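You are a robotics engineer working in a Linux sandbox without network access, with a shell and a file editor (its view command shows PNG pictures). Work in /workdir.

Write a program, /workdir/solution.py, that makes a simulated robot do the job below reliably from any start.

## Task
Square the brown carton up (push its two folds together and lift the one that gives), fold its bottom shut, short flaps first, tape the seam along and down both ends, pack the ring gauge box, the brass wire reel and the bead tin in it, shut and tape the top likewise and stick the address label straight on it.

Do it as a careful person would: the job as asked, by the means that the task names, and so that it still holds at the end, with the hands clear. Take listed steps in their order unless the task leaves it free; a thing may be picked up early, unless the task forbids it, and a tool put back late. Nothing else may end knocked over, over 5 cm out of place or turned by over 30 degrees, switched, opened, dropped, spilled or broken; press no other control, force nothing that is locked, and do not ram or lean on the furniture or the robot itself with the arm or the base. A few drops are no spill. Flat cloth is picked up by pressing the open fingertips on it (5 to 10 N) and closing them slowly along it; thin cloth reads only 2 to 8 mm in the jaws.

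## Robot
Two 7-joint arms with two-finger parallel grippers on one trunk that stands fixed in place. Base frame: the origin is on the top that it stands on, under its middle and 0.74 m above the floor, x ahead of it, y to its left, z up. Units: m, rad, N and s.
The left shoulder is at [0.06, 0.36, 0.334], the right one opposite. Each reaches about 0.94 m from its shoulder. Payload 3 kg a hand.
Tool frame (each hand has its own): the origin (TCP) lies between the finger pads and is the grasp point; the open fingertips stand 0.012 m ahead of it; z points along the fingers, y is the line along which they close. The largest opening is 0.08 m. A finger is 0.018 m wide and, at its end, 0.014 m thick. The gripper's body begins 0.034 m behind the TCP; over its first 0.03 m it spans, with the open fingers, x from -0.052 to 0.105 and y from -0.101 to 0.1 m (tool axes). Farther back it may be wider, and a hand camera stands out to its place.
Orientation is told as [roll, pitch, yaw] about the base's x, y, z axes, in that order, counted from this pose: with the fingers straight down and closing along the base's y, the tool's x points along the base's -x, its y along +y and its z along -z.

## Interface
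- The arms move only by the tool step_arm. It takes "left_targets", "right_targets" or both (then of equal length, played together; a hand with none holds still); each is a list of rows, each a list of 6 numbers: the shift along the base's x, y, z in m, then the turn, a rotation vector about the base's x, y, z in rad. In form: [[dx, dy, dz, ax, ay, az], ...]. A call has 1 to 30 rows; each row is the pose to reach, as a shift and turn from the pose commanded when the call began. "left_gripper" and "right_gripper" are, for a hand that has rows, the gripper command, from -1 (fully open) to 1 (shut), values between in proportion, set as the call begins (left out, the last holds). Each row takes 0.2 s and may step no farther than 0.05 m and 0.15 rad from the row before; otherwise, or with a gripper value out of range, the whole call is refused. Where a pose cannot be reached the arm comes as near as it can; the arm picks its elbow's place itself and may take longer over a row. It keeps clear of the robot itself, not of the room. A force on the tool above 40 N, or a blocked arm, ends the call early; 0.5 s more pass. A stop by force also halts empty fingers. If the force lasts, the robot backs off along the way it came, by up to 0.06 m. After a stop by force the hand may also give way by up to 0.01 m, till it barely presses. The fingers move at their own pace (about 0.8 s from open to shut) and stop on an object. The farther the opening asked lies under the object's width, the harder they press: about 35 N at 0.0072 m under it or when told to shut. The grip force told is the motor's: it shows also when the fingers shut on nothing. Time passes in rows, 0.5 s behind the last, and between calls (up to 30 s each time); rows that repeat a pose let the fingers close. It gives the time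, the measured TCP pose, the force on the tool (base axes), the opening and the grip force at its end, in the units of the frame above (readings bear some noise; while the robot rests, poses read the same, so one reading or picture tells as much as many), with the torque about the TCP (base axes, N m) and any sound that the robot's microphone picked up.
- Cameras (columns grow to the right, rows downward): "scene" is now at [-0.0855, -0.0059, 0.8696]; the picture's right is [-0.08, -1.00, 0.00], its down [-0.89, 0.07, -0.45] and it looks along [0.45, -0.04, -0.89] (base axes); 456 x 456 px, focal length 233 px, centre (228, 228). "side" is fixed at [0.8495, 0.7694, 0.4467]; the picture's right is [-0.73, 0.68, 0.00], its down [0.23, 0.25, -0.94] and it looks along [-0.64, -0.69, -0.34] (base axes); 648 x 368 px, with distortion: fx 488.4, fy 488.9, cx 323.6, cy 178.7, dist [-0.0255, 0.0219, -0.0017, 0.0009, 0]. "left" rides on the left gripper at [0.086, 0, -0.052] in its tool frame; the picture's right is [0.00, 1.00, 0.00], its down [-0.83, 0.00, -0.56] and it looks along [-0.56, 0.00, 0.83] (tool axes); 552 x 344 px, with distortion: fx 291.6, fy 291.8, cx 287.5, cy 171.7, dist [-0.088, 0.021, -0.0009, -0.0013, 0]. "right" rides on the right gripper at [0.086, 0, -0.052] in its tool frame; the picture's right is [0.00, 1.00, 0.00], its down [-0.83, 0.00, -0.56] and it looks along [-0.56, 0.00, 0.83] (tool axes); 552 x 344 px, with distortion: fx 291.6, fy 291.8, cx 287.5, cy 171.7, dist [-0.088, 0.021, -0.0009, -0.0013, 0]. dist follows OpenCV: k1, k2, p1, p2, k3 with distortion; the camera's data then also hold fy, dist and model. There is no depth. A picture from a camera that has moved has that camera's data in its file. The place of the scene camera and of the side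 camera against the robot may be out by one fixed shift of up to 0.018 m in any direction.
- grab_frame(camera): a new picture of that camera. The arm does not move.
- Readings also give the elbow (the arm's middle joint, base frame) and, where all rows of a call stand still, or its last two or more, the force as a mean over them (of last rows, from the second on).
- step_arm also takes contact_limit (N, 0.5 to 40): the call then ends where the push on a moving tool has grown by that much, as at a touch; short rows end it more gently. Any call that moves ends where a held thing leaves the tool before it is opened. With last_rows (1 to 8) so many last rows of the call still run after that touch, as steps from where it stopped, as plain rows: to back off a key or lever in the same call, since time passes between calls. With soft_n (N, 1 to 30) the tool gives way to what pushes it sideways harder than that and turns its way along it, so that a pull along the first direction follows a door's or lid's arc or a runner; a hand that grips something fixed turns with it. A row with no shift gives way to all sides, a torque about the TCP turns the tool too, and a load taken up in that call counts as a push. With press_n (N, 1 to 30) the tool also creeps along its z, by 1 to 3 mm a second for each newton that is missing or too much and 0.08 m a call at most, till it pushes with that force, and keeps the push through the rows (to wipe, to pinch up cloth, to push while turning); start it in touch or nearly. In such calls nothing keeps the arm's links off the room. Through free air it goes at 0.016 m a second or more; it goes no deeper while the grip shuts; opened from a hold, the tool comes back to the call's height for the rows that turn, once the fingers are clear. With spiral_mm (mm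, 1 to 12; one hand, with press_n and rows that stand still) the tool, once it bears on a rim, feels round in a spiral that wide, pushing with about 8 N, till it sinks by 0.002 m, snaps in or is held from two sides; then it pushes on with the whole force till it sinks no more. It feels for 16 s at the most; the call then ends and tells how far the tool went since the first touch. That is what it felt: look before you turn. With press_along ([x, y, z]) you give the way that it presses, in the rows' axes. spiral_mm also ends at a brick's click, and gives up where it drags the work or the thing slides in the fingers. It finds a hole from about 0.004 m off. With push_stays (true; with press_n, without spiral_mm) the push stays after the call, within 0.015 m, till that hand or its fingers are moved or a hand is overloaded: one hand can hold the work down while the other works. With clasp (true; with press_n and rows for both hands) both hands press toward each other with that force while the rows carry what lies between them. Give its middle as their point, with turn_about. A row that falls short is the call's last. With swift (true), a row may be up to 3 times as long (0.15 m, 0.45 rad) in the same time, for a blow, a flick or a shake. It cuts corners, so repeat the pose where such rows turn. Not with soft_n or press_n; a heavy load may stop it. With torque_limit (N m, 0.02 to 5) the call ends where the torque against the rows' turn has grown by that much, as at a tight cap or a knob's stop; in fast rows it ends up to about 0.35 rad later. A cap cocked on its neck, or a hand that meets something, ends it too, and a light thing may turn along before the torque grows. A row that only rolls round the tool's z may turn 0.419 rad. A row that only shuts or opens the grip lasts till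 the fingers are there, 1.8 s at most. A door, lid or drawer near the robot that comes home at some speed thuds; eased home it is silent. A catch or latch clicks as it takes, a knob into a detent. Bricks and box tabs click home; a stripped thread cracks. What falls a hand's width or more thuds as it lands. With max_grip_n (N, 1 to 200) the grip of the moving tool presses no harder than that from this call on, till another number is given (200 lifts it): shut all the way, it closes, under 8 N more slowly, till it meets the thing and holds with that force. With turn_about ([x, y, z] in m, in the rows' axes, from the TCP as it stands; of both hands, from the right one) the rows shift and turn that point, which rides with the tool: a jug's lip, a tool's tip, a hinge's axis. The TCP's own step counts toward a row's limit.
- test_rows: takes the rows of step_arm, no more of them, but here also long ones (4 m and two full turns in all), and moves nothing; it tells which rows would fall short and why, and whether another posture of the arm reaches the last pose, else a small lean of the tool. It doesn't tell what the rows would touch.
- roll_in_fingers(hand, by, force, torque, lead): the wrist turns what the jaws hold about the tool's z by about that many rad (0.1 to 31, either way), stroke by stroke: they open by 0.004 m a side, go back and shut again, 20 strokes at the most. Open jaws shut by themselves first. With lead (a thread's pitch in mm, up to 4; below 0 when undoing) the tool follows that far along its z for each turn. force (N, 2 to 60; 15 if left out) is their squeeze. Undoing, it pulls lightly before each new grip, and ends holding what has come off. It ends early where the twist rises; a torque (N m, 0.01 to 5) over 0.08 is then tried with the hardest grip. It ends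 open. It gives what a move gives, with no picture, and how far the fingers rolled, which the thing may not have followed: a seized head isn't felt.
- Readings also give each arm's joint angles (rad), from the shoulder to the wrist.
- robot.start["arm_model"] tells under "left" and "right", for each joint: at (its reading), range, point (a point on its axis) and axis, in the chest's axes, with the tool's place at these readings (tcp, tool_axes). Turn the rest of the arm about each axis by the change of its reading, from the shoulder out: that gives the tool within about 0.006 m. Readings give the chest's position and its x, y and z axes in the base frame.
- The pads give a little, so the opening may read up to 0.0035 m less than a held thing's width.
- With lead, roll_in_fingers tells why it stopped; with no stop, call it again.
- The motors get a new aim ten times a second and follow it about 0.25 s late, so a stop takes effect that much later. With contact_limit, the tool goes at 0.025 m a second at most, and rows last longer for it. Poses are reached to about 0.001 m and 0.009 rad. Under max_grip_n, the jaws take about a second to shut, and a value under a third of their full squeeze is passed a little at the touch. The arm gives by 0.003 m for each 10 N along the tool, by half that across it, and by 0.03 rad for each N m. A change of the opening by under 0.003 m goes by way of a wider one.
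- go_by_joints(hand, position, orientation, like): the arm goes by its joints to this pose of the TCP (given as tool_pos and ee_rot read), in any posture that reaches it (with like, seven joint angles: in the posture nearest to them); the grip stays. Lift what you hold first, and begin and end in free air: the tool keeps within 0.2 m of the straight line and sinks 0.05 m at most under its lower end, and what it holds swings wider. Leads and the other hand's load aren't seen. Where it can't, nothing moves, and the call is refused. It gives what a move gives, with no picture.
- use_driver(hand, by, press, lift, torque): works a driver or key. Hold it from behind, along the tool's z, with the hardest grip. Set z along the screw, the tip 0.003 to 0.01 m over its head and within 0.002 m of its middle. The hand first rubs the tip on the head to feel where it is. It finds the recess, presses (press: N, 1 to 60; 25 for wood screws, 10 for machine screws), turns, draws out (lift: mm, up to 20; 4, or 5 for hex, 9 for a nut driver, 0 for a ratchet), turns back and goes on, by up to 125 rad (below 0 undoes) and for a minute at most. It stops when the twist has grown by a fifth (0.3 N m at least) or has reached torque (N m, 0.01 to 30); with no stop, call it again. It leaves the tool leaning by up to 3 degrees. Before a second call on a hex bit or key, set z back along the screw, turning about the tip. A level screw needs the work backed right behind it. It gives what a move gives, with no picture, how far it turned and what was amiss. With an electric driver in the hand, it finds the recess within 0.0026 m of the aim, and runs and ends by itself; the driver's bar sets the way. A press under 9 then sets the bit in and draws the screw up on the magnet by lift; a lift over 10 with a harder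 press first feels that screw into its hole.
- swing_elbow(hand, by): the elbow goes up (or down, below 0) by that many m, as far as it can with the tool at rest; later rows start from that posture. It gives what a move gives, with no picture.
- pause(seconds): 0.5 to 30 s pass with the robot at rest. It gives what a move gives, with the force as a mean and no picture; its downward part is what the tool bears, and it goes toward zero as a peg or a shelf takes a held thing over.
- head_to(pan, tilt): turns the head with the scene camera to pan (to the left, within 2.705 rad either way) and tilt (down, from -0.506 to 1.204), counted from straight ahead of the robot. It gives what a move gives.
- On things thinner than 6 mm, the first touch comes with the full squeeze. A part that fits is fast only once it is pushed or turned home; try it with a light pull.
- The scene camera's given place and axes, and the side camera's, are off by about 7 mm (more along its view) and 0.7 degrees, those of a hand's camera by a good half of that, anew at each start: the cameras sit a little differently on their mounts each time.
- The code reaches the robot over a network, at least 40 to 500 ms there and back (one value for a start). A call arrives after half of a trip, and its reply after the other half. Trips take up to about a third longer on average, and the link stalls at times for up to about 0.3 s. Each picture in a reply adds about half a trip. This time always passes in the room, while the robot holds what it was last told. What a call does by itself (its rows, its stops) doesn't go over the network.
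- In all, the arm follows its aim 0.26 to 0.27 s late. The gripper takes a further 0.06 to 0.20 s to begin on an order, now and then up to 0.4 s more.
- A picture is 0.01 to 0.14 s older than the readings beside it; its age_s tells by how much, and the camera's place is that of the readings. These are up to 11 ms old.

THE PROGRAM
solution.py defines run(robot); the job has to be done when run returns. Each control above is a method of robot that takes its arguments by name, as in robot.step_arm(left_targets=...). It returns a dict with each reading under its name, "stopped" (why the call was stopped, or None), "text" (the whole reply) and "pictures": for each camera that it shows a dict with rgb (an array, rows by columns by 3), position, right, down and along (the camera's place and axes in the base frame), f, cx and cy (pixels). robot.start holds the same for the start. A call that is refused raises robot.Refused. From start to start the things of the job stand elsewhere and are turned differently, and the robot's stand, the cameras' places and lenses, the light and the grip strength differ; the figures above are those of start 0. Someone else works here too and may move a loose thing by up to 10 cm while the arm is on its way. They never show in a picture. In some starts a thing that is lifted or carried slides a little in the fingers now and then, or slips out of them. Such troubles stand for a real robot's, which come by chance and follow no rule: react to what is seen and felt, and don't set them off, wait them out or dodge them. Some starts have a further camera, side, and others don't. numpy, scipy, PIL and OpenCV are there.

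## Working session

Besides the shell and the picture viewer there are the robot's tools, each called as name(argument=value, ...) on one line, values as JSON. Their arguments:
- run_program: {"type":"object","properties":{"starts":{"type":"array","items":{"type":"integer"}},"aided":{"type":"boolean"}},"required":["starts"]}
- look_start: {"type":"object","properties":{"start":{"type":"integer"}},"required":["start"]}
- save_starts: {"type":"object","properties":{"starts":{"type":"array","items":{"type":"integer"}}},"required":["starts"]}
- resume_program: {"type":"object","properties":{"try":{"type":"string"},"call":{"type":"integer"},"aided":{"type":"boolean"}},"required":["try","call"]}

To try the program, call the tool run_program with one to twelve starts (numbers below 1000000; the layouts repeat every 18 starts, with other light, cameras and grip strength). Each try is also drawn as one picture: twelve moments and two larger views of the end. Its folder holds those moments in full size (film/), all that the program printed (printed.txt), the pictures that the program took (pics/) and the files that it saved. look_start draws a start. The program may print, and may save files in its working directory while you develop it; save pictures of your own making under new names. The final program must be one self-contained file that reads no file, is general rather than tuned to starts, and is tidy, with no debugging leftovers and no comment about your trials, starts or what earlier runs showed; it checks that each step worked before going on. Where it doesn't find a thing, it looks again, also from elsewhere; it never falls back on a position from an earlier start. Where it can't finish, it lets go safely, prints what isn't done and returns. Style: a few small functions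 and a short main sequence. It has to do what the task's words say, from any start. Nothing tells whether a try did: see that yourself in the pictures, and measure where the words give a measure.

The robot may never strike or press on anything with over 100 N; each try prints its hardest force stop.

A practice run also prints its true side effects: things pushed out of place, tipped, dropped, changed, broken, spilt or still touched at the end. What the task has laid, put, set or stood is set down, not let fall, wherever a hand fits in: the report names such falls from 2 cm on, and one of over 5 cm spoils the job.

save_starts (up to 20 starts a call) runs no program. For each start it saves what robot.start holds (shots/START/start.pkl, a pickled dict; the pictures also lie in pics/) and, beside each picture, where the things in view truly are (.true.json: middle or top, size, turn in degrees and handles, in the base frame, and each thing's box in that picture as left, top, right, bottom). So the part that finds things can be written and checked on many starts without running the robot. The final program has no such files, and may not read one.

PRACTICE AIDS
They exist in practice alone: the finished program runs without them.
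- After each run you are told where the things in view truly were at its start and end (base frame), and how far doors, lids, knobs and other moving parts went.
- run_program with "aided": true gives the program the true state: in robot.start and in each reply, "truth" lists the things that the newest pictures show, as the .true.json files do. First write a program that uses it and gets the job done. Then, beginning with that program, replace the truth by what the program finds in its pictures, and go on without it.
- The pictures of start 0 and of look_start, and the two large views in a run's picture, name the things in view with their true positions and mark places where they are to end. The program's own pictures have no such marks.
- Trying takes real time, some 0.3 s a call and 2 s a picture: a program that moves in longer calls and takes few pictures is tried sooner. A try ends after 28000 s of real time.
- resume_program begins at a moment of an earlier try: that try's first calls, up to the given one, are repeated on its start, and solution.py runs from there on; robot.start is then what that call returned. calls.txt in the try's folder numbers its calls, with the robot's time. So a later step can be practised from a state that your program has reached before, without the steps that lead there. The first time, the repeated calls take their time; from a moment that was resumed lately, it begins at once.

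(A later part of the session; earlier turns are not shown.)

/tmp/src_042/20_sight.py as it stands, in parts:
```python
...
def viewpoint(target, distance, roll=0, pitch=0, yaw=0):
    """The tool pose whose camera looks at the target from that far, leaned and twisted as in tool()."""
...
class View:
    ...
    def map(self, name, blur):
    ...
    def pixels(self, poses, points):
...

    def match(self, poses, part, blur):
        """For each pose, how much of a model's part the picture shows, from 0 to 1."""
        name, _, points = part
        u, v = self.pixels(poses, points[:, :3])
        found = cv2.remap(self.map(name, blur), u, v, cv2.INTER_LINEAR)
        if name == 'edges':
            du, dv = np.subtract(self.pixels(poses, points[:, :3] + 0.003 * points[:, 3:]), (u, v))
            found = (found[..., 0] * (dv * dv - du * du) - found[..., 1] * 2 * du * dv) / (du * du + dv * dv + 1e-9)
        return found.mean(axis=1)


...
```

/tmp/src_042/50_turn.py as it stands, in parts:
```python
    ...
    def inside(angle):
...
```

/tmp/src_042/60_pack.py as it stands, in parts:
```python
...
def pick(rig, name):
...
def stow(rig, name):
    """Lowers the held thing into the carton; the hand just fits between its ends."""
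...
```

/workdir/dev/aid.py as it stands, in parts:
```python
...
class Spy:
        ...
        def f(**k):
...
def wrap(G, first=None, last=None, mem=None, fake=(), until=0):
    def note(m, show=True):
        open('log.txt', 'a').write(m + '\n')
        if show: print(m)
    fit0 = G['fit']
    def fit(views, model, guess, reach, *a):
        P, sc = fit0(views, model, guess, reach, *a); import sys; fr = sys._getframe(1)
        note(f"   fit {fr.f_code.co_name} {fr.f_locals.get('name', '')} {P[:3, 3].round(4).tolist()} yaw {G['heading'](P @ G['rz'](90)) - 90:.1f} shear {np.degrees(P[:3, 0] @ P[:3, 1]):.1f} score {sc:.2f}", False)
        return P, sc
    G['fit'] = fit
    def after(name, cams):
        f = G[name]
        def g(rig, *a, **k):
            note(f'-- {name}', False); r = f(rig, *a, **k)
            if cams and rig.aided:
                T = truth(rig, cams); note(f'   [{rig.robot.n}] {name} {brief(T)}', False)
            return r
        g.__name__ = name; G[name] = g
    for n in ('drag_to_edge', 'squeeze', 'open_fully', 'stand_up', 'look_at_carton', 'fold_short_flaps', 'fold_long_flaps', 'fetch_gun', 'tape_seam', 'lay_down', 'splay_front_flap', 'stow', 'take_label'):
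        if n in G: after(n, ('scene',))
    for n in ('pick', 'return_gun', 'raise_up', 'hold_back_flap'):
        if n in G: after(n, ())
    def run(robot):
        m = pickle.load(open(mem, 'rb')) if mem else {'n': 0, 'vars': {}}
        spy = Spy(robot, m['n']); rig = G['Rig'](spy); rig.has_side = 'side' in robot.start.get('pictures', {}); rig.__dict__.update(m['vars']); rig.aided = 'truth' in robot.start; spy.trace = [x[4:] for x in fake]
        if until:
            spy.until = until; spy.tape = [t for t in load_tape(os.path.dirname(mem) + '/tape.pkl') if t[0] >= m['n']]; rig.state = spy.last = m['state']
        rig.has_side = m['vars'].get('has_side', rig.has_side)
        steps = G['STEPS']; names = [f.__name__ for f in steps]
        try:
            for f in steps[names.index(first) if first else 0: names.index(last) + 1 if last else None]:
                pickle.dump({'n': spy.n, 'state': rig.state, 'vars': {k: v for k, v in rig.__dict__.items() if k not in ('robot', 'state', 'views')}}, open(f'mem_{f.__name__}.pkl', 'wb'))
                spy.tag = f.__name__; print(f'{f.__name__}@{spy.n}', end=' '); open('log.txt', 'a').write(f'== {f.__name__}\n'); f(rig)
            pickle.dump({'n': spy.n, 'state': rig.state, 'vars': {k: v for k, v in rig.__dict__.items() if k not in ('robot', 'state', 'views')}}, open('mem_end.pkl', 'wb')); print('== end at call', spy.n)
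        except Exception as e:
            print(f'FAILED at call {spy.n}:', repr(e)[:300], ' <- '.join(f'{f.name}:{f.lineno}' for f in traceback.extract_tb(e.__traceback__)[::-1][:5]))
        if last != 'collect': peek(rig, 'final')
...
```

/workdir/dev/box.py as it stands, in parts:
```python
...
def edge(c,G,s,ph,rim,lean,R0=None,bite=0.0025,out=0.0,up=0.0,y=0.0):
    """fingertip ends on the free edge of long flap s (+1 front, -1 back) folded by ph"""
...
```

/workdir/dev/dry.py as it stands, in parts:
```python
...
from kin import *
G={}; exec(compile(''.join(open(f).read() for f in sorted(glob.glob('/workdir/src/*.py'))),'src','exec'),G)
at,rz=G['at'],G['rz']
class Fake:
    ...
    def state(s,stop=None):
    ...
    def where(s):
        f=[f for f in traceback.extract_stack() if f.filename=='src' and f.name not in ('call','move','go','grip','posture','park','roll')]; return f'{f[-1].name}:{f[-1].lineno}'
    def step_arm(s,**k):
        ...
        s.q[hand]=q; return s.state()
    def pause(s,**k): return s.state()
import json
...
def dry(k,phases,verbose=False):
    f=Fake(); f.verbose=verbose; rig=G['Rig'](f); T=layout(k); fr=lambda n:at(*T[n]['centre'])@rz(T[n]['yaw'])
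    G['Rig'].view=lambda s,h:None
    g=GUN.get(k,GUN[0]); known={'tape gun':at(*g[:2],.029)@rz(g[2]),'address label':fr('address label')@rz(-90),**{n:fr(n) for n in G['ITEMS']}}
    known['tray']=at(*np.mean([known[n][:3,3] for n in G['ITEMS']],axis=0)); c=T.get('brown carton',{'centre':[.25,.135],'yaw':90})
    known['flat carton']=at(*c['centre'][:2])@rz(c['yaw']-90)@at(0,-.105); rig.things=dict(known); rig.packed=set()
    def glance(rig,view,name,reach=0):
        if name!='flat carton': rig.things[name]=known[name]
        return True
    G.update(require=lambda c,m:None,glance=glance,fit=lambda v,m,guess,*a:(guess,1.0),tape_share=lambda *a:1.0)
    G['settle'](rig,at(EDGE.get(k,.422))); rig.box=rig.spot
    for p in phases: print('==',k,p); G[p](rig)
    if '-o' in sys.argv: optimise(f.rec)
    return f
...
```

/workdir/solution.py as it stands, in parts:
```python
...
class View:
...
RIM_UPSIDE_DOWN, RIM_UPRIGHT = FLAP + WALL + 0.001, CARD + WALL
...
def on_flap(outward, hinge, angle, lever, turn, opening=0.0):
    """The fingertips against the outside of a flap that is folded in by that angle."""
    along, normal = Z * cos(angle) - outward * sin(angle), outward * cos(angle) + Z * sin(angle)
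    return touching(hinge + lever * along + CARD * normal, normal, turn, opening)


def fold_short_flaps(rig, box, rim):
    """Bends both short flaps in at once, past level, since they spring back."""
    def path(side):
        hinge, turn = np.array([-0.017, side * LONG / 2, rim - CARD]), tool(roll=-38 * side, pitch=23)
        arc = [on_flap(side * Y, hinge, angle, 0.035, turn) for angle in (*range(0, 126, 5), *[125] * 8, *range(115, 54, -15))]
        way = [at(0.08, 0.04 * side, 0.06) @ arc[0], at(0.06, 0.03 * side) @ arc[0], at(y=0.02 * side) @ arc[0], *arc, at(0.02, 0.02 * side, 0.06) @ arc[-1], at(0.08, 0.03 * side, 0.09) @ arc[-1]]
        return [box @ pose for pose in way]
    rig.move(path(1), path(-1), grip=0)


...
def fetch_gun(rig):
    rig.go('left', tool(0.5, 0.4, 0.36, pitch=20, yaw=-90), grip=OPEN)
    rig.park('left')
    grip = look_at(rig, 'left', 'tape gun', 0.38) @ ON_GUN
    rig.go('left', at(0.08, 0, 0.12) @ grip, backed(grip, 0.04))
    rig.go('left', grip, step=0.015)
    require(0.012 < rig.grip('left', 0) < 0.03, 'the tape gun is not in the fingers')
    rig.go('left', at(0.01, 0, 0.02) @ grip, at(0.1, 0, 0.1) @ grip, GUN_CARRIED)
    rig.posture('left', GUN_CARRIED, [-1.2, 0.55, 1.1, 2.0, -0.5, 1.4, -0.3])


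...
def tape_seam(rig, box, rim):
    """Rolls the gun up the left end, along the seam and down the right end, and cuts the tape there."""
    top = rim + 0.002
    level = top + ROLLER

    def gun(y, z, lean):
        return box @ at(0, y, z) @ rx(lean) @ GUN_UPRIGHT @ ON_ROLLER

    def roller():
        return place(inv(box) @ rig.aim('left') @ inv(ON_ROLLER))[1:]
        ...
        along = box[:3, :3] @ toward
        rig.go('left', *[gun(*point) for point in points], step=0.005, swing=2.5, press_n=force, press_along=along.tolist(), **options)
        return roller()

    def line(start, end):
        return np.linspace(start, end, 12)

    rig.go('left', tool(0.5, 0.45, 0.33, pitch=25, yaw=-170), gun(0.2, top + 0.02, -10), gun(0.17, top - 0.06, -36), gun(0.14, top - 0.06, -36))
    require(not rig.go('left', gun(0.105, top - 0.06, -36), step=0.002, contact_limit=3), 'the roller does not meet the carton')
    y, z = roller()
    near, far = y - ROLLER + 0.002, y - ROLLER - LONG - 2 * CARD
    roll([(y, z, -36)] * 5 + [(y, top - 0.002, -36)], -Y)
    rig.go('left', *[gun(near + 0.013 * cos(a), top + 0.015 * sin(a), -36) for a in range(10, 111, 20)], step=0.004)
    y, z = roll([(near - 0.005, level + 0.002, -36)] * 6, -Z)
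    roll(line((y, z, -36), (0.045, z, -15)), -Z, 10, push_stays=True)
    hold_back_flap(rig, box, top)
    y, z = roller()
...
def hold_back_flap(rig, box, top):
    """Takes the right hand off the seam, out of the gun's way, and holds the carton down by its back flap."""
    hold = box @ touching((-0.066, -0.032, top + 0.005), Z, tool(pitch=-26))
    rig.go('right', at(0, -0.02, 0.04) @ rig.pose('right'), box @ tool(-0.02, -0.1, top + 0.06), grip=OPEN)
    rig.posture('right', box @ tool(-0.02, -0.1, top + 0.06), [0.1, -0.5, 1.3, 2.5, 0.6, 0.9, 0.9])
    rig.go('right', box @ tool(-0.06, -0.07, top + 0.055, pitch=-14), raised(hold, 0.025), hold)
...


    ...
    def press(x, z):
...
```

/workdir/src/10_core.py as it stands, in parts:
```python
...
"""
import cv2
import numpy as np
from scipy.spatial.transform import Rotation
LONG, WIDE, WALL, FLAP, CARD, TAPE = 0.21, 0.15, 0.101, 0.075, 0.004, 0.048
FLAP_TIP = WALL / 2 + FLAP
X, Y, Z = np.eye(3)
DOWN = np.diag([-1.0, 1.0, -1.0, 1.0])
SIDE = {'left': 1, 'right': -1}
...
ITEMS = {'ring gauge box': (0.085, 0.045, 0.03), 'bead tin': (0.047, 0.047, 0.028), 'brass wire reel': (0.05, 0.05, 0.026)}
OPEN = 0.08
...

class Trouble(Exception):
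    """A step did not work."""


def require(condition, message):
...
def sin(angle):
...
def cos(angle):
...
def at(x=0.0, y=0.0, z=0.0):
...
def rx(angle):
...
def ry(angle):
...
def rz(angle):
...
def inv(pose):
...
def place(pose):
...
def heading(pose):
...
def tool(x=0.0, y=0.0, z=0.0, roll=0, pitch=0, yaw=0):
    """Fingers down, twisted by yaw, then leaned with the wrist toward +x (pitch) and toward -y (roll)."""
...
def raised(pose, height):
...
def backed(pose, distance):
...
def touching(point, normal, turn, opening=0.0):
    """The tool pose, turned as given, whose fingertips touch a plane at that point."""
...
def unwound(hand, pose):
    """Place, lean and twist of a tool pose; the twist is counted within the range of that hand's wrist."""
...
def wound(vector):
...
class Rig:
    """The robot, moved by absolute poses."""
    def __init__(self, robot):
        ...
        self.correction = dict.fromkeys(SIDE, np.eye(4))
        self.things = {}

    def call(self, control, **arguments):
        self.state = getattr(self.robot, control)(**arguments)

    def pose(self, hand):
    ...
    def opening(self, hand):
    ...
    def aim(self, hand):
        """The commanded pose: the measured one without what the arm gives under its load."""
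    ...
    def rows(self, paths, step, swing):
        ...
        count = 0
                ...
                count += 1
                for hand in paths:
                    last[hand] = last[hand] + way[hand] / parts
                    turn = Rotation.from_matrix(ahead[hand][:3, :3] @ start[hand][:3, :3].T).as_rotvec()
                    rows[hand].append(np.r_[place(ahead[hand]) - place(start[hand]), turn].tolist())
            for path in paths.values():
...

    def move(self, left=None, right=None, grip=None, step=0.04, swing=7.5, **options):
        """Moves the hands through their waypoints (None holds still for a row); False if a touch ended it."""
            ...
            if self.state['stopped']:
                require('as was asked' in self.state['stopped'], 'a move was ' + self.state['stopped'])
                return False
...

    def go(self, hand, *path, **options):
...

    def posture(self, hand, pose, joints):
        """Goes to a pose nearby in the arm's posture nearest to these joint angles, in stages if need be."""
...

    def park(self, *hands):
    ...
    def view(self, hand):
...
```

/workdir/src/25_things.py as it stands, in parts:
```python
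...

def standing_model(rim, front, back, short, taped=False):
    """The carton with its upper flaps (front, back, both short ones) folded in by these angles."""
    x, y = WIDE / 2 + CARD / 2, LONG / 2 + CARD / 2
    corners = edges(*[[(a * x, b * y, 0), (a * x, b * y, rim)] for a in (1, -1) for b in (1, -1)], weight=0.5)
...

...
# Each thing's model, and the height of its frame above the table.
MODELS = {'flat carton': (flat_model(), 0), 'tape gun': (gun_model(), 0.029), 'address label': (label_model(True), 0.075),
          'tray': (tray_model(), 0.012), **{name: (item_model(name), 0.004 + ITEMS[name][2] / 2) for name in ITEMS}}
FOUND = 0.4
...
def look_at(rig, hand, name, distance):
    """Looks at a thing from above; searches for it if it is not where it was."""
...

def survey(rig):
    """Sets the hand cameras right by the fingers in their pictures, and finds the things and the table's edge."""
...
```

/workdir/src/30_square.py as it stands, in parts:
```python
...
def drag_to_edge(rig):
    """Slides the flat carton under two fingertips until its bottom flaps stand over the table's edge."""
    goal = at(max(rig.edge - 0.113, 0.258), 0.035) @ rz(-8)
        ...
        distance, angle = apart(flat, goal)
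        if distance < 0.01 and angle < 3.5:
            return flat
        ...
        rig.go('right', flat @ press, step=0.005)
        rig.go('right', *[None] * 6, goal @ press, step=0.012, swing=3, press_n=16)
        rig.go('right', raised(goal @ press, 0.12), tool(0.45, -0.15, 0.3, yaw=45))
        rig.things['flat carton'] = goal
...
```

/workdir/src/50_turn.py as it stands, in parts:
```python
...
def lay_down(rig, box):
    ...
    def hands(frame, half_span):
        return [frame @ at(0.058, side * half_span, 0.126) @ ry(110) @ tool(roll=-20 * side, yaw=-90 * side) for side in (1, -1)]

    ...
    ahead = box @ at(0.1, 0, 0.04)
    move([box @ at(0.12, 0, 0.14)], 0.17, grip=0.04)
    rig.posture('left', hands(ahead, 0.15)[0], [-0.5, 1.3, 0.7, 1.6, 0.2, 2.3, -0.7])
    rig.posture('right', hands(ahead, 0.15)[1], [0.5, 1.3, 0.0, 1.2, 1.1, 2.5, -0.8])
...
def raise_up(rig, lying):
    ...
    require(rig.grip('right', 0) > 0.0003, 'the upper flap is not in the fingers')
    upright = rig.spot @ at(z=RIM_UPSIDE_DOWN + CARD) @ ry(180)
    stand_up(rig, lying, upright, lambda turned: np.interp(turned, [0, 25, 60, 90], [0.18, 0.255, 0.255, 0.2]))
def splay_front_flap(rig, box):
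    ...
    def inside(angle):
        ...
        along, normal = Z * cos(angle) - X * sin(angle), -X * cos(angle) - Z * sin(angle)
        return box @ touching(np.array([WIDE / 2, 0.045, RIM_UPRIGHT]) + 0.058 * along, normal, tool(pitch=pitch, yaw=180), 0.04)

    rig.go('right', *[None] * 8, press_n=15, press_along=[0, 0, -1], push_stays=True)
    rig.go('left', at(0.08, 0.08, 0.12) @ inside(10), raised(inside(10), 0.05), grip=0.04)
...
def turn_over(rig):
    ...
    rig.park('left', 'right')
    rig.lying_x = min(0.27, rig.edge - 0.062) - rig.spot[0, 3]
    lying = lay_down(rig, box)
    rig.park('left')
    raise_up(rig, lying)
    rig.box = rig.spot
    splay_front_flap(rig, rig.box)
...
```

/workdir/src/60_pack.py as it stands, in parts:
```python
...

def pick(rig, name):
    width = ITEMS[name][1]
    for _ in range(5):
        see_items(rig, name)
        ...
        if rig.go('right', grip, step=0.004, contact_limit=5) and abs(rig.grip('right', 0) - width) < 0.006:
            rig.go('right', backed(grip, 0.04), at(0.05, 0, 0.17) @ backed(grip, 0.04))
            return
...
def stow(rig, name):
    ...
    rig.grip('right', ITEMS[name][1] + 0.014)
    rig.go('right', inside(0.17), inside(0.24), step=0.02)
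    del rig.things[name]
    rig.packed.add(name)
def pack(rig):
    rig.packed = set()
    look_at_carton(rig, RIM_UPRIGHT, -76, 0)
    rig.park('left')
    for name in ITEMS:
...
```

```bash
cd /workdir; cat > src/40_shut.py <<'E'
# ---------------------------------------------------------------- shutting and taping
# The frame of the standing carton lies on the table under its middle, with x forward and y along the seam.

ROLLER = 0.012
ON_GUN = tool(0.186, -0.0255, 0, pitch=25)
ON_ROLLER = at(0, -0.0067) @ ON_GUN
GUN_UPRIGHT = ry(-90) @ rx(180)
GUN_CARRIED = tool(0.55, 0.5, 0.22, pitch=25, yaw=-20)


def on_flap(outward, hinge, angle, lever, turn, opening=0.0):
    """The fingertips against the outside of a flap that is folded in by that angle."""
    along, normal = Z * cos(angle) - outward * sin(angle), outward * cos(angle) + Z * sin(angle)
    return touching(hinge + lever * along + CARD * normal, normal, turn, opening)


def fold_short_flaps(rig, box, rim):
    """Bends both short flaps in at once, past level, since they spring back."""
    def path(side):
        hinge, turn = np.array([-0.017, side * LONG / 2, rim - CARD]), tool(roll=-38 * side, pitch=23)
        arc = [on_flap(side * Y, hinge, angle, 0.035, turn) for angle in (*range(0, 126, 5), *[125] * 8, *range(115, 54, -15))]
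        toward = [at(0.08, 0.04 * side, 0.06), at(0.06, 0.03 * side), at(y=0.02 * side)]
        away = [at(0.02, 0.02 * side, 0.06), at(0.08, 0.03 * side, 0.09)]
        return [box @ pose for pose in [shift @ arc[0] for shift in toward] + arc + [shift @ arc[-1] for shift in away]]
    rig.move(path(1), path(-1), grip=0)


def fold_long_flaps(rig, box, rim, first):
    """Folds the front flap, which stands at that angle, and the back flap down; the right hand stays on the seam."""
    def front(angle):
        pitch = np.interp(angle, [-70, 0], [70, 32])
        rolled = 0.009 * np.clip(6 * cos(angle + pitch), -1, 1)
        return box @ on_flap(X, np.array([WIDE / 2, 0.055, rim]), angle, 0.055 + rolled, tool(pitch=pitch, yaw=180), 0.05)

    def back(angle):
        crosswise = tool(roll=10, pitch=np.interp(angle, [25, 86], [12, 0]), yaw=90)
        return pushed @ on_flap(-X, np.array([-WIDE / 2, -0.082, rim]), angle, 0.06, crosswise, 0.016)

    pushed = box @ at(-0.005 * (rim == UPSIDE_DOWN))
    first = min(first, 15) - 14
    hold = box @ tool(-0.033, 0, rim + (0.008 if first < 0 else 0.1), pitch=-6)
    rig.move([at(0.1, 0.12, 0.1) @ rig.pose('left'), at(0.06, 0, 0.08) @ front(first)],
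             [raised(rig.pose('right'), 0.03), box @ tool(-0.033, 0, rim + 0.11, pitch=-6)], grip={'left': 0.05, 'right': OPEN})
    rig.posture('left', at(0.06, 0, 0.08) @ front(first), [-0.7, 0.5, 1.2, 1.9, -0.2, 1.8, -2.6])
    rig.move([at(0.06) @ front(first), front(first)], [raised(hold, 0.03), hold], step=0.012)
    rig.go('left', *[front(angle) for angle in np.arange(68, first, -4)[::-1]])
    rig.go('right', raised(hold, 0.03), box @ tool(-0.035, -0.07, rim + 0.1, pitch=-6), step=0.025)
    rig.go('left', *[front(angle) for angle in range(72, 89, 4)])
    rig.go('right', raised(back(-22), 0.05), grip=0.016)
    rig.posture('right', raised(back(-22), 0.05), [0.7, -0.35, 0.7, 2.6, 0.6, 0.8, -0.4])
    rig.press('left', 22)
    seam = pushed @ touching((0, -0.082, rim + CARD + 0.002), Z, tool(roll=10, yaw=90))
    rig.go('right', *[back(angle) for angle in range(-22, 87, 4)], seam, step=0.01)
    rig.press('right', 20)
    rig.go('left', at(0.03, 0.03, 0.08) @ rig.pose('left'), viewpoint(place(box) + Z * rim, 0.3, roll=-35, pitch=20, yaw=-90), grip=OPEN)
    flaps = recognise(rig, [rig.view('left')], [Carton(rim, 90, back, 90) for back in (90, 47)] + [Carton(rim, 47, 90, 90), Carton(rim, 90, 90, 90, True)])
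    require(flaps and flaps.front == flaps.back, 'the long flaps are not held down')


def fetch_gun(rig):
    rig.go('left', tool(0.5, 0.4, 0.36, pitch=20, yaw=-90), grip=OPEN)
    rig.park('left')
    grip = look_at(rig, 'left', 'tape gun', 0.38) @ ON_GUN
    rig.go('left', at(0.08, 0, 0.12) @ grip, backed(grip, 0.06))
    rig.view('left')
    rig.go('left', grip, step=0.015)
    require(0.012 < rig.grip('left', 0) < 0.03, 'the tape gun is not in the fingers')
    rig.held['left'] = 'tape gun'
    rig.go('left', at(0.01, 0, 0.02) @ grip, at(0.1, 0, 0.1) @ grip, GUN_CARRIED)
    rig.posture('left', GUN_CARRIED, [-1.2, 0.55, 1.1, 2.0, -0.5, 1.4, -0.3])
    rig.view('left')


def put_down(rig, hand, grip):
    """Sets the held thing down where the hand took it."""
    rig.go(hand, at(0.08, 0, 0.1) @ grip, at(0.01, 0, 0.03) @ grip, raised(grip, 0.015))
    rig.go(hand, raised(grip, -0.008), step=0.002, contact_limit=4)
    rig.grip(hand, min(rig.opening(hand) + 0.025, OPEN))
    del rig.held[hand]
    rig.go(hand, backed(grip, 0.05), at(0.08, 0, 0.16) @ grip)


def return_gun(rig):
    rig.go('left', tool(0.5, 0.45, 0.33, pitch=25, yaw=-170), GUN_CARRIED)
    rig.posture('left', GUN_CARRIED, [0, 0.3, -0.3, 1.9, 0, 1.4, -0.8])
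    put_down(rig, 'left', rig.things['tape gun'] @ ON_GUN)


def tape_seam(rig, box, rim):
    """Rolls the gun up the left end, along the seam and down the right end, and cuts the tape there."""
    top = rim + 0.002
    level = top + ROLLER

    def gun(y, z, lean):
        return box @ at(0, y, z) @ rx(lean) @ GUN_UPRIGHT @ ON_ROLLER

    def roller():
        return place(inv(box) @ rig.aim('left') @ inv(ON_ROLLER))[1:]

    def roll(points, toward, force=8, **options):
        along = box[:3, :3] @ toward
        rig.go('left', *[gun(*point) for point in points], step=0.005, swing=2.5, press_n=force, press_along=along.tolist(), **options)
        return roller()

    def line(start, end):
        return np.linspace(start, end, 12)

    rig.go('left', tool(0.5, 0.45, 0.33, pitch=25, yaw=-170), gun(0.2, top + 0.02, -10), gun(0.17, top - 0.06, -36), gun(0.145, top - 0.06, -36))
    require(not rig.go('left', gun(0.1, top - 0.06, -36), step=0.002, contact_limit=3), 'the roller does not meet the carton')
    y, z = roller()
    near, far = y - ROLLER + 0.002, y - ROLLER - LONG - 2 * CARD
    roll([(y, z, -36)] * 12 + [(y, top - 0.002, -36)], -Y, 9)
    rig.go('left', *[gun(near + 0.013 * cos(a), top + 0.015 * sin(a), -36) for a in range(10, 111, 20)], step=0.004)
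    y, z = roll([(near - 0.005, level + 0.002, -36)] * 6, -Z)
    roll(line((y, z, -36), (0.045, z, -15)), -Z, push_stays=True)
    hold_back_flap(rig, box, top)
    y, z = roller()
    y, z = roll(line((y, z, -15), (-0.03, z, 20)), -Z)
    roll(line((y, z, 20), (far + 0.003, z, 62)), -Z)
    rig.go('left', *[gun(far - 0.015 * sin(a), top + 0.013 * cos(a), 62) for a in range(10, 111, 20)], step=0.004)
    y, z = roller()
    y, z = roll([(y, z, 62)] * 15 + [(y, top - 0.066, 62)], Y, 10)
    roll(line((y, z, 62), (y, z, 25)), Y)
    rig.go('left', gun(-0.16, z, 25), step=0.01)
    rig.go('left', gun(-0.17, top + 0.05, 25), at(0.12) @ gun(-0.1, top + 0.06, 10), at(0.1) @ gun(0.2, top + 0.04, 0))
    rig.go('right', raised(rig.pose('right'), 0.04), box @ tool(0.05, -0.04, rim + 0.12), box @ tool(0.2, -0.25, rim + 0.15))


def hold_back_flap(rig, box, top):
    """Takes the right hand off the seam, out of the gun's way, and holds the carton down by its back flap."""
    hold = box @ touching((-0.066, -0.032, top + 0.005), Z, tool(pitch=-26))
    rig.go('right', at(0, -0.02, 0.04) @ rig.pose('right'), box @ tool(-0.02, -0.1, top + 0.06), grip=OPEN)
    rig.posture('right', box @ tool(-0.02, -0.1, top + 0.06), [0.1, -0.5, 1.3, 2.5, 0.6, 0.9, 0.9])
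    rig.go('right', box @ tool(-0.06, -0.07, top + 0.055, pitch=-14), raised(hold, 0.025), hold)
    rig.press('right', 20)


def tape_shows(view, box, rim, side):
    """Whether the view shows tape, redder than the card beside it, down that end and along that half of the seam."""
    def redness(across, stretch):
        return np.median(view.tones(box, [(x, side * y, z) for x in across for y, z in np.linspace(*stretch, 5)])[:, :2].sum(axis=1))
    down = [[(LONG / 2 + CARD, rim - depth), (LONG / 2 + CARD, rim - depth - 0.012)] for depth in (0.012, 0.024, 0.036)]
    along = [[(y, rim), (y + 0.02, rim)] for y in (0, 0.02, 0.04, 0.06, 0.08)]
    return all(redness((-0.01, 0, 0.01), stretch) - redness((-0.05, -0.04, 0.04, 0.05), stretch) > 0.13 for stretch in down + along)


def shut_and_tape(rig, rim, splay):
    stages = [(splay, 0, 0), (splay, 0, 62), (47, 0, 85), (47, 47, 85), (90, 90, 90, True)]
    flaps = look_at_carton(rig, [Carton(rim, *stage) for stage in stages])
    if flaps.short < 80:
        fold_short_flaps(rig, rig.box, rim)
    fold_long_flaps(rig, rig.box, rim, flaps.front)
    fetch_gun(rig)
    tape_seam(rig, rig.box, rim)
    return_gun(rig)
    rig.park('left', 'right')
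    look_at_carton(rig, [Carton(rim, 90, 90, 90, True)], roll=40)
    require(all(tape_shows(rig.views[hand], rig.box, rim, SIDE[hand]) for hand in SIDE), 'the tape does not cover the seam and both ends')


def shut_bottom(rig):
    shut_and_tape(rig, UPSIDE_DOWN, 0)


def shut_top(rig):
    shut_and_tape(rig, UPRIGHT, SPLAY)


E
python - <<'E'
import re
def edit(p,*pairs):
    p='/workdir/src/'+p; s=open(p).read()
    for a,b in pairs:
        assert a in s,(p,a); s=s.replace(a,b)
    open(p,'w').write(s)
edit('10_core.py',
 ("import cv2\n","from collections import namedtuple\n\nimport cv2\n"),
 ("X, Y, Z = np.eye(3)\n","UPSIDE_DOWN, UPRIGHT = FLAP + WALL + 0.001, CARD + WALL\nSPLAY = -76\nX, Y, Z = np.eye(3)\n"),
 ("\n\nclass Trouble","\n# The standing carton: the height of its upper creases, and how far its front, back and short flaps are folded in.\nCarton = namedtuple('Carton', 'rim front back short taped', defaults=[False])\n\n\nclass Trouble"),
 ("        self.things = {}\n","        self.things = {}\n        self.held = {}\n        self.packed = set()\n"),
 ("""                require('as was asked'""","""                for hand in paths:
                    if 'left the tool' in self.state['stopped'] and f'{hand} hand' in self.state['stopped']:
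                        self.held.pop(hand, None)
                require('as was asked'"""),
 ("    def posture(self",'''    def press(self, hand, force):
        """Presses down, and keeps pressing until that hand is moved."""
        self.go(hand, *[None] * 8, press_n=force, press_along=[0, 0, -1], push_stays=True)

    def posture(self'''))
edit('20_sight.py',("    def match(self","""    def tones(self, pose, points):
        return cv2.remap(self.tone, *self.pixels(pose[None], np.array(points)), cv2.INTER_LINEAR)[0]

    def match(self"""))
edit('25_things.py',("def standing_model(rim, front, back, short, taped=False):\n    \"\"\"The carton with its upper flaps (front, back, both short ones) folded in by these angles.\"\"\"\n","def standing_model(rim, front, back, short, taped):\n"),
 ("def survey(rig):",'''def recognise(rig, views, stages):
    """Which of these stages the standing carton is in, if any; brings its frame up to date."""
    fits = {stage: fit(views, standing_model(*stage), rig.box, (0.12, 0.12, 0, 35, 8), 6000) for stage in stages}
    stage = max(fits, key=lambda stage: fits[stage][1])
    box, score = fits[stage]
    if score > FOUND:
        rig.box = at(*place(box)) @ rz(heading(box @ rz(90)) - 90)
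        return stage


def look_at_carton(rig, stages, roll=32):
    """Looks at the standing carton from both its ends; gives the stage that it is in."""
    for distance, pitch in ((0.36, 20), (0.4, 8), (0.42, 30)):
        middle = place(rig.box) + Z * (stages[0].rim - 0.02)
        rig.move(*[[viewpoint(middle, distance, roll=2 - roll * side, pitch=pitch + 5 * side)] for side in (1, -1)], grip=OPEN)
        rig.views = {hand: rig.view(hand) for hand in SIDE}
        stage = recognise(rig, list(rig.views.values()), stages)
        if stage:
            return stage
    raise Trouble('the carton does not stand as it should')


def survey(rig):'''))
edit('30_square.py',("if distance < 0.01 and angle < 3.5:","if distance < 0.01 and angle < 4:"),
 ("""        rig.go('right', *[None] * 6, goal @ press, step=0.012, swing=3, press_n=16)
""","""        detour = np.clip(0.0025 * angle - distance / 2, 0, 0.04)
        halfway = at(-detour) @ wound((unwound('right', flat @ press) + unwound('right', goal @ press)) / 2)
        rig.go('right', *[None] * 6, halfway, goal @ press, step=0.012, swing=3, press_n=16)
"""),
 ('bottom flaps stand over the table\'s edge."""','bottom flaps stand over the table\'s edge; it turns only while it slides."""'))
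edit('50_turn.py',("RIM_UPSIDE_DOWN","UPSIDE_DOWN"),("RIM_UPRIGHT","UPRIGHT"),
 ("at(0.058, side * half_span, 0.126)","at(0.058, side * half_span, 0.138)"),("grip=0.04)\n    rig.posture","grip=0.034)\n    rig.posture"),
 ("    box = look_at_carton(rig, UPSIDE_DOWN, 90, 90)\n","    box = rig.box\n"),
 ("min(0.27, rig.edge - 0.062)","min(0.278, rig.edge - 0.054)"),
 ("rig.go('right', *[None] * 8, press_n=15, press_along=[0, 0, -1], push_stays=True)","rig.press('right', 15)"),
 ("    rig.park('left')\n    raise_up","    rig.park('left')\n    rig.view('left'); rig.view('right')\n    raise_up"))
edit('60_pack.py',("    rig.packed = set()\n    look_at_carton(rig, RIM_UPRIGHT, -76, 0)\n","    look_at_carton(rig, [Carton(UPRIGHT, SPLAY, 0, 0)])\n"),
 ("        pick(rig, name)\n        stow(rig, name)\n","        if name not in rig.packed:\n            pick(rig, name)\n            stow(rig, name)\n"),
 ("            rig.go('right', backed(grip, 0.04), at(0.05","            rig.held['right'], rig.taken = name, grip\n            rig.go('right', backed(grip, 0.04), at(0.05"),
 ("    rig.go('right', inside(0.17), inside(0.24), step=0.02)\n","    del rig.held['right']\n    rig.go('right', inside(0.17), inside(0.24), step=0.02)\n    rig.view('right')\n"))
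E
cat > src/70_label.py <<'E'
# ---------------------------------------------------------------- the label
# Its frame lies in its middle, with x toward the end that stands out of the feeder.

def on_label(label, x, z):
    """The right hand, pinching the label's end."""
    return label @ tool(x, 0, z, pitch=50, yaw=90) @ ry(35)


def take_label(rig):
    label = look_at(rig, 'right', 'address label', 0.3)
    rig.go('right', on_label(label, 0.15, 0.11), on_label(label, 0.09, 0.014), grip=0.04)
    rig.view('right')
    rig.go('right', on_label(label, 0.049, 0.014), step=0.008)
    rig.grip('right', 0)
    rig.go('right', on_label(label, 0.055, 0.03), on_label(label, 0.075, 0.06), step=0.004)
    rig.go('right', on_label(label, 0.12, 0.16), step=0.02)
    rig.view('right')


def stick_label(rig):
    """Lays the label on the back flap with the right hand and presses it on with the left, from its free end."""
    def finger(x, z):
        return goal @ touching((x, 0, z), Z, tool(pitch=-12, roll=-28))

    goal = rig.box @ at(-0.033, -0.02, UPRIGHT) @ rz(-90)
    rig.go('left', at(0.06, 0.16, 0.1) @ finger(-0.045, 0.08), grip=0)
    take_label(rig)
    rig.go('right', on_label(goal, 0.05, 0.16), on_label(goal, 0.016, 0.1), step=0.02, swing=5)
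    rig.view('right'); rig.view('left')
    rig.go('right', on_label(goal, 0.016, 0.087), on_label(goal, 0.032, 0.065), on_label(goal, 0.042, 0.045), step=0.004)
    rig.go('left', finger(-0.08, 0.07), finger(-0.045, 0.03), finger(-0.045, 0.008), finger(-0.045, 0.003))
    rig.press('left', 10)
    rig.grip('right', 0.01)
    rig.go('right', on_label(goal, 0.075, 0.04), step=0.003)
    rig.go('right', viewpoint(place(goal), 0.33, roll=50, pitch=15))
    for x in (-0.025, -0.005, 0.015, 0.032, 0.048):
        rig.go('left', raised(rig.pose('left'), 0.012), finger(x, 0.012), finger(x, 0.003))
        rig.press('left', 10)
    rig.go('left', at(0.06, 0.16, 0.1) @ finger(-0.045, 0.08))
    rig.view('right')
    rig.park('left', 'right')


E
cat > src/90_main.py <<'E'
# ---------------------------------------------------------------- the job

def let_go(rig):
    """Sets down what the hands hold, draws them back and parks them."""
    for hand in SIDE:
        if hand not in rig.held:
            rig.grip(hand, min(rig.opening(hand) + 0.016, OPEN))
        clear = backed(rig.pose(hand), 0.05)
        rig.go(hand, clear, raised(clear, max(0.3 - clear[2, 3], 0.03)), step=0.015)
    if rig.held.get('right') in ITEMS:
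        put_down(rig, 'right', rig.taken)
    rig.park('right')
    if 'left' in rig.held:
        return_gun(rig)
    rig.park('left')


def attempt(rig, step):
    """Does a step; after a trouble the hands let go and the step starts again with a new look."""
    for _ in range(3):
        try:
            step(rig)
            return True
        except (Trouble, rig.robot.Refused) as trouble:
            print(f'{step.__name__}: {trouble}')
        for _ in range(3):
            try:
                let_go(rig)
                break
            except (Trouble, rig.robot.Refused) as trouble:
                print(f'letting go: {trouble}')
    return False


STEPS = [survey, square_up, shut_bottom, turn_over, pack, shut_top, stick_label]


def run(robot):
    rig = Rig(robot)
    for done, step in enumerate(STEPS):
        if not attempt(rig, step):
            print('not done:', ', '.join(step.__name__.replace('_', ' ') for step in STEPS[done:]))
            return
    print('the carton is packed, taped and labelled')
E
python - <<'E'
p='/workdir/dev/aid.py'; s=open(p).read()
s=s.replace("""f(rig)
            pickle""","""ok = G['attempt'](rig, f); G['require'](ok, 'gave up')
            pickle""")
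s=s.replace("    fit0 = G['fit']\n","    G['print'] = lambda *a: note(f'!! [{spies[0].n}] ' + ' '.join(map(str, a))[:170]); spies = []\n    fit0 = G['fit']\n")
s=s.replace("        spy = Spy(robot, m['n']);","        spy = Spy(robot, m['n']); spies[:] = [spy];")
s=s.replace("fr = sys._getframe(1)\n","fr = sys._getframe(1); fr.f_code.co_name[0] == '<' and 'stage' in fr.f_locals and note(f\"   stage {tuple(fr.f_locals['stage'])[1:]}\", False)\n")
s=s.replace("'raise_up', 'hold_back_flap')","'raise_up', 'hold_back_flap', 'let_go')")
open(p,'w').write(s)
p='/workdir/dev/dry.py'; s=open(p).read()
s=s.replace("tape_share=lambda *a:1.0","tape_shows=lambda *a:True").replace("'park','roll')","'park','roll','press')")
s=s.replace("    def pause(s,**k)","    def grab_frame(s,**k): pass\n    def pause(s,**k)")
open(p,'w').write(s)
E
cd dev; python dry.py 0,13,11 square_up,shut_bottom,turn_over,pack,shut_top,stick_label 2>&1 | cut -c1-200
```

```text
== 0 square_up
== 0 shut_bottom
tape_seam:737 LINKS 0.027 l4-l7
tape_seam:739 LINKS 0.023 l4-l7
tape_seam:740 LINKS 0.023 l4-l7
== 0 turn_over
== 0 pack
== 0 shut_top
fold_long_flaps:659 LINKS 0.019 l4-l7
hold_back_flap:750 right posture [ 0.5  0.   0.6  2.6 -0.   0.6  1.3] -> [-0.5 -0.5  1.6  2.5  0.7  0.7  0.8]
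== 0 stick_label
== 13 square_up
== 13 shut_bottom
fold_short_flaps:642 L m=0.02(j4) gap=0.051 cam-l1 q=[0.1 -0.6 0.1 3.0 0.7 1.3 -0.5]
fold_short_flaps:642 L m=0.01(j4) gap=0.051 l5b-l2 q=[0.0 -0.5 0.0 2.7 0.6 1.5 -0.5]
put_down:693 L m=0.04(j4) gap=0.053 hand-base q=[-0.4 0.1 -0.7 3.0 -0.9 0.4 -0.2]
== 13 turn_over
lay_down:807 L m=0.04(j4) gap=0.059 l6-l2 q=[-2.0 0.6 2.1 3.0 -0.2 0.8 -1.4]
== 13 pack
== 13 shut_top
fold_short_flaps:642 L m=0.00(j4) gap=0.039 l5b-l2 q=[0.4 -0.3 -0.0 3.0 0.8 1.0 -0.7]
fold_short_flaps:642 L m=0.00(j4) gap=0.039 l5b-l2 q=[0.2 -0.4 -0.1 2.8 0.5 1.3 -0.5]
fold_long_flaps:663 LINKS 0.033 l7-l6
put_down:693 L m=0.04(j4) gap=0.053 hand-base q=[-0.4 0.1 -0.7 3.0 -0.9 0.4 -0.2]
== 13 stick_label
stick_label:983 L m=0.02(j4) gap=0.064 l5b-l2 q=[0.7 -0.3 0.0 3.0 0.6 0.8 -1.5]
stick_label:984 L m=0.04(j4) gap=0.064 l5b-l2 q=[0.7 -0.3 0.0 3.0 0.6 0.8 -1.5]
stick_label:989 L m=0.04(j4) gap=0.066 l5b-l2 q=[0.8 -0.3 0.0 3.0 0.6 0.8 -1.5]
== 11 square_up
== 11 shut_bottom
== 11 turn_over
== 11 pack
pick:918 R m=0.03(j4) gap=0.036 hand-base q=[0.3 -0.5 -0.0 2.9 0.5 1.3 0.6]
== 11 shut_top
fold_long_flaps:659 LINKS 0.029 l4-l7
== 11 stick_label
```

```bash
cd /workdir/dev; python dry.py 0,13,11 shut_bottom,shut_top -o 2>&1 | grep -E 'OPT (fold_long|hold_back)' | cut -c1-260; cat ../src/*.py | sed -n '659p;663p'; grep -h "meet the other" ../runs/04*/log.txt ../runs/03*/log.txt | cut -c1-260 | head
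```

```text
OPT fold_long_flaps:661 l IN m=0.52 sv=0.135 s=0.077 hand-l5b a=0.034 l6-l6 [0.1 0.2 0.3 1.8 0.1 1.8 -3.0] BEST m=0.40 sv=0.087 s=0.077 hand-l5b a=0.059 l7-box [-0.7 0.6 1.3 1.8 -0.3 1.9 -2.6]
OPT fold_long_flaps:667 r IN m=0.45 sv=0.079 s=0.078 hand-l5b a=0.043 l7-hand [0.7 -0.4 0.5 2.5 0.6 0.9 -0.5] BEST m=0.45 sv=0.079 s=0.078 hand-l5b a=0.043 l7-hand [0.7 -0.4 0.5 2.5 0.6 0.9 -0.5]
OPT hold_back_flap:750 r IN m=0.24 sv=0.034 s=0.082 hand-l5b a=-0.024 l6-l4 [0.2 -0.2 0.9 2.5 0.3 0.8 1.1] BEST m=0.56 sv=0.071 s=0.061 l5b-pole a=0.023 l7-l4 [-0.2 -0.4 1.2 2.5 0.5 0.9 0.9]
OPT fold_long_flaps:661 l IN m=0.49 sv=0.078 s=0.053 l7b-table a=0.032 l6-l6 [0.1 1.0 0.4 1.2 -0.0 2.2 -2.8] BEST m=0.40 sv=0.077 s=0.053 l7b-table a=0.058 l7-l6 [-0.2 1.2 1.0 1.2 -0.3 2.3 -2.5]
OPT fold_long_flaps:667 r IN m=0.41 sv=0.058 s=0.077 hand-l5b a=0.041 l7-hand [0.8 -0.2 0.5 2.6 0.6 0.6 -0.5] BEST m=0.40 sv=0.060 s=0.077 hand-l5b a=0.041 l7-hand [1.0 -0.2 0.3 2.6 0.5 0.6 -0.5]
OPT hold_back_flap:750 r IN m=-0.18 sv=0.109 s=0.077 hand-l5b a=-0.054 l6-l4 [0.5 0.0 0.6 2.6 -0.0 0.6 1.3] BEST m=0.52 sv=0.080 s=0.037 l5b-pole a=0.043 l7-l4 [-0.5 -0.4 1.6 2.5 0.7 0.7 0.8]
OPT fold_long_flaps:661 l IN m=0.31 sv=0.148 s=0.077 hand-l5b a=0.039 l6-l7 [0.4 0.0 0.0 2.1 0.1 1.7 -2.9] BEST m=0.31 sv=0.120 s=0.077 hand-l5b a=0.051 l6-l7 [1.2 0.0 -0.8 2.1 0.1 1.7 -3.0]
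OPT fold_long_flaps:667 r IN m=0.36 sv=0.078 s=0.042 hand-pole a=0.043 l7-hand [0.8 -0.4 0.6 2.6 0.6 0.8 -0.4] BEST m=0.36 sv=0.078 s=0.042 hand-pole a=0.043 l7-hand [0.8 -0.4 0.6 2.6 0.6 0.8 -0.4]
OPT hold_back_flap:750 r IN m=0.45 sv=0.088 s=0.022 l6-pole a=0.035 l6-f1 [0.2 -0.4 1.0 2.6 0.5 0.9 1.1] BEST m=0.46 sv=0.105 s=0.013 l6-pole a=0.049 l6-f1 [0.1 -0.5 1.1 2.6 0.6 0.9 1.0]
OPT fold_long_flaps:661 l IN m=0.28 sv=0.121 s=0.053 l7b-table a=0.007 l6-l6 [0.3 0.7 0.1 1.6 0.2 2.0 -3.0] BEST m=0.31 sv=0.096 s=0.053 l7b-table a=0.032 l7-l6 [-0.5 1.2 1.1 1.6 -0.3 2.1 -2.4]
OPT fold_long_flaps:667 r IN m=0.31 sv=0.044 s=0.037 l6-pole a=0.041 l7-hand [0.8 -0.3 0.6 2.7 0.7 0.6 -0.4] BEST m=0.31 sv=0.049 s=0.040 hand-pole a=0.041 l7-hand [1.2 -0.2 0.3 2.7 0.5 0.5 -0.3]
OPT hold_back_flap:750 r IN m=-0.38 sv=0.069 s=0.060 hand-plate a=-0.012 l5b-l4 [0.3 -0.1 1.0 2.6 0.2 0.6 1.3] BEST m=0.35 sv=0.088 s=0.006 l6-pole a=0.051 l7-l2 [-0.2 -0.5 1.5 2.6 0.7 0.7 0.9]
OPT fold_long_flaps:661 l IN m=0.45 sv=0.143 s=0.077 hand-l5b a=0.026 l6-l6 [0.2 0.1 0.2 1.9 0.1 1.8 -3.0] BEST m=0.31 sv=0.079 s=0.077 hand-l5b a=0.053 l7-l6 [-0.8 0.5 1.4 1.9 -0.2 1.8 -2.6]
OPT fold_long_flaps:667 r IN m=0.42 sv=0.076 s=0.077 hand-l5b a=0.043 l7-hand [0.7 -0.4 0.6 2.6 0.6 0.9 -0.5] BEST m=0.42 sv=0.076 s=0.077 hand-l5b a=0.043 l7-hand [0.7 -0.4 0.6 2.6 0.6 0.9 -0.5]
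OPT hold_back_flap:750 r IN m=0.16 sv=0.052 s=0.085 hand-l5b a=0.001 l6-l4 [0.2 -0.3 0.9 2.5 0.3 0.8 1.1] BEST m=0.53 sv=0.090 s=0.043 l5b-pole a=0.051 l7-l4 [-0.1 -0.5 1.2 2.5 0.6 0.9 0.9]
OPT fold_long_flaps:661 l IN m=0.41 sv=0.097 s=0.053 l7b-table a=0.022 l6-l6 [0.2 0.8 0.2 1.4 0.1 2.1 -2.9] BEST m=0.43 sv=0.089 s=0.053 l7b-table a=0.050 l7-l6 [-0.3 1.2 1.0 1.4 -0.3 2.2 -2.5]
OPT fold_long_flaps:667 r IN m=0.38 sv=0.053 s=0.077 hand-l5b a=0.041 l7-hand [0.8 -0.2 0.5 2.6 0.6 0.6 -0.5] BEST m=0.37 sv=0.056 s=0.077 hand-l5b a=0.041 l7-hand [1.1 -0.2 0.2 2.6 0.5 0.6 -0.4]
OPT hold_back_flap:750 r IN m=-0.23 sv=0.104 s=0.077 hand-l5b a=-0.034 l5b-l4 [0.5 -0.0 0.7 2.6 0.0 0.6 1.3] BEST m=0.47 sv=0.057 s=0.038 l5b-pole a=0.053 l6-f1 [-0.3 -0.3 1.5 2.6 0.5 0.7 1.0]
    rig.move([at(0.1, 0.12, 0.1) @ rig.pose('left'), at(0.06, 0, 0.08) @ front(first)],
    rig.go('left', *[front(angle) for angle in np.arange(68, first, -4)[::-1]])
[308] st20 L p=[0.1768 0.2139 0.1689] F=[0.0 0.2 0.2] T=[-0.0 -0.0 0.0] o=0.0003 q=[-0.0 -0.8 0.8 3.0 0.8 1.4 -1.9]  left OOR: row 20 (row 20: the arm would meet the other arm; short by 0.031 m and 0.0 rad)
```

```bash
cd /workdir; python dev/mk.py
```

```text
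(no output)
```

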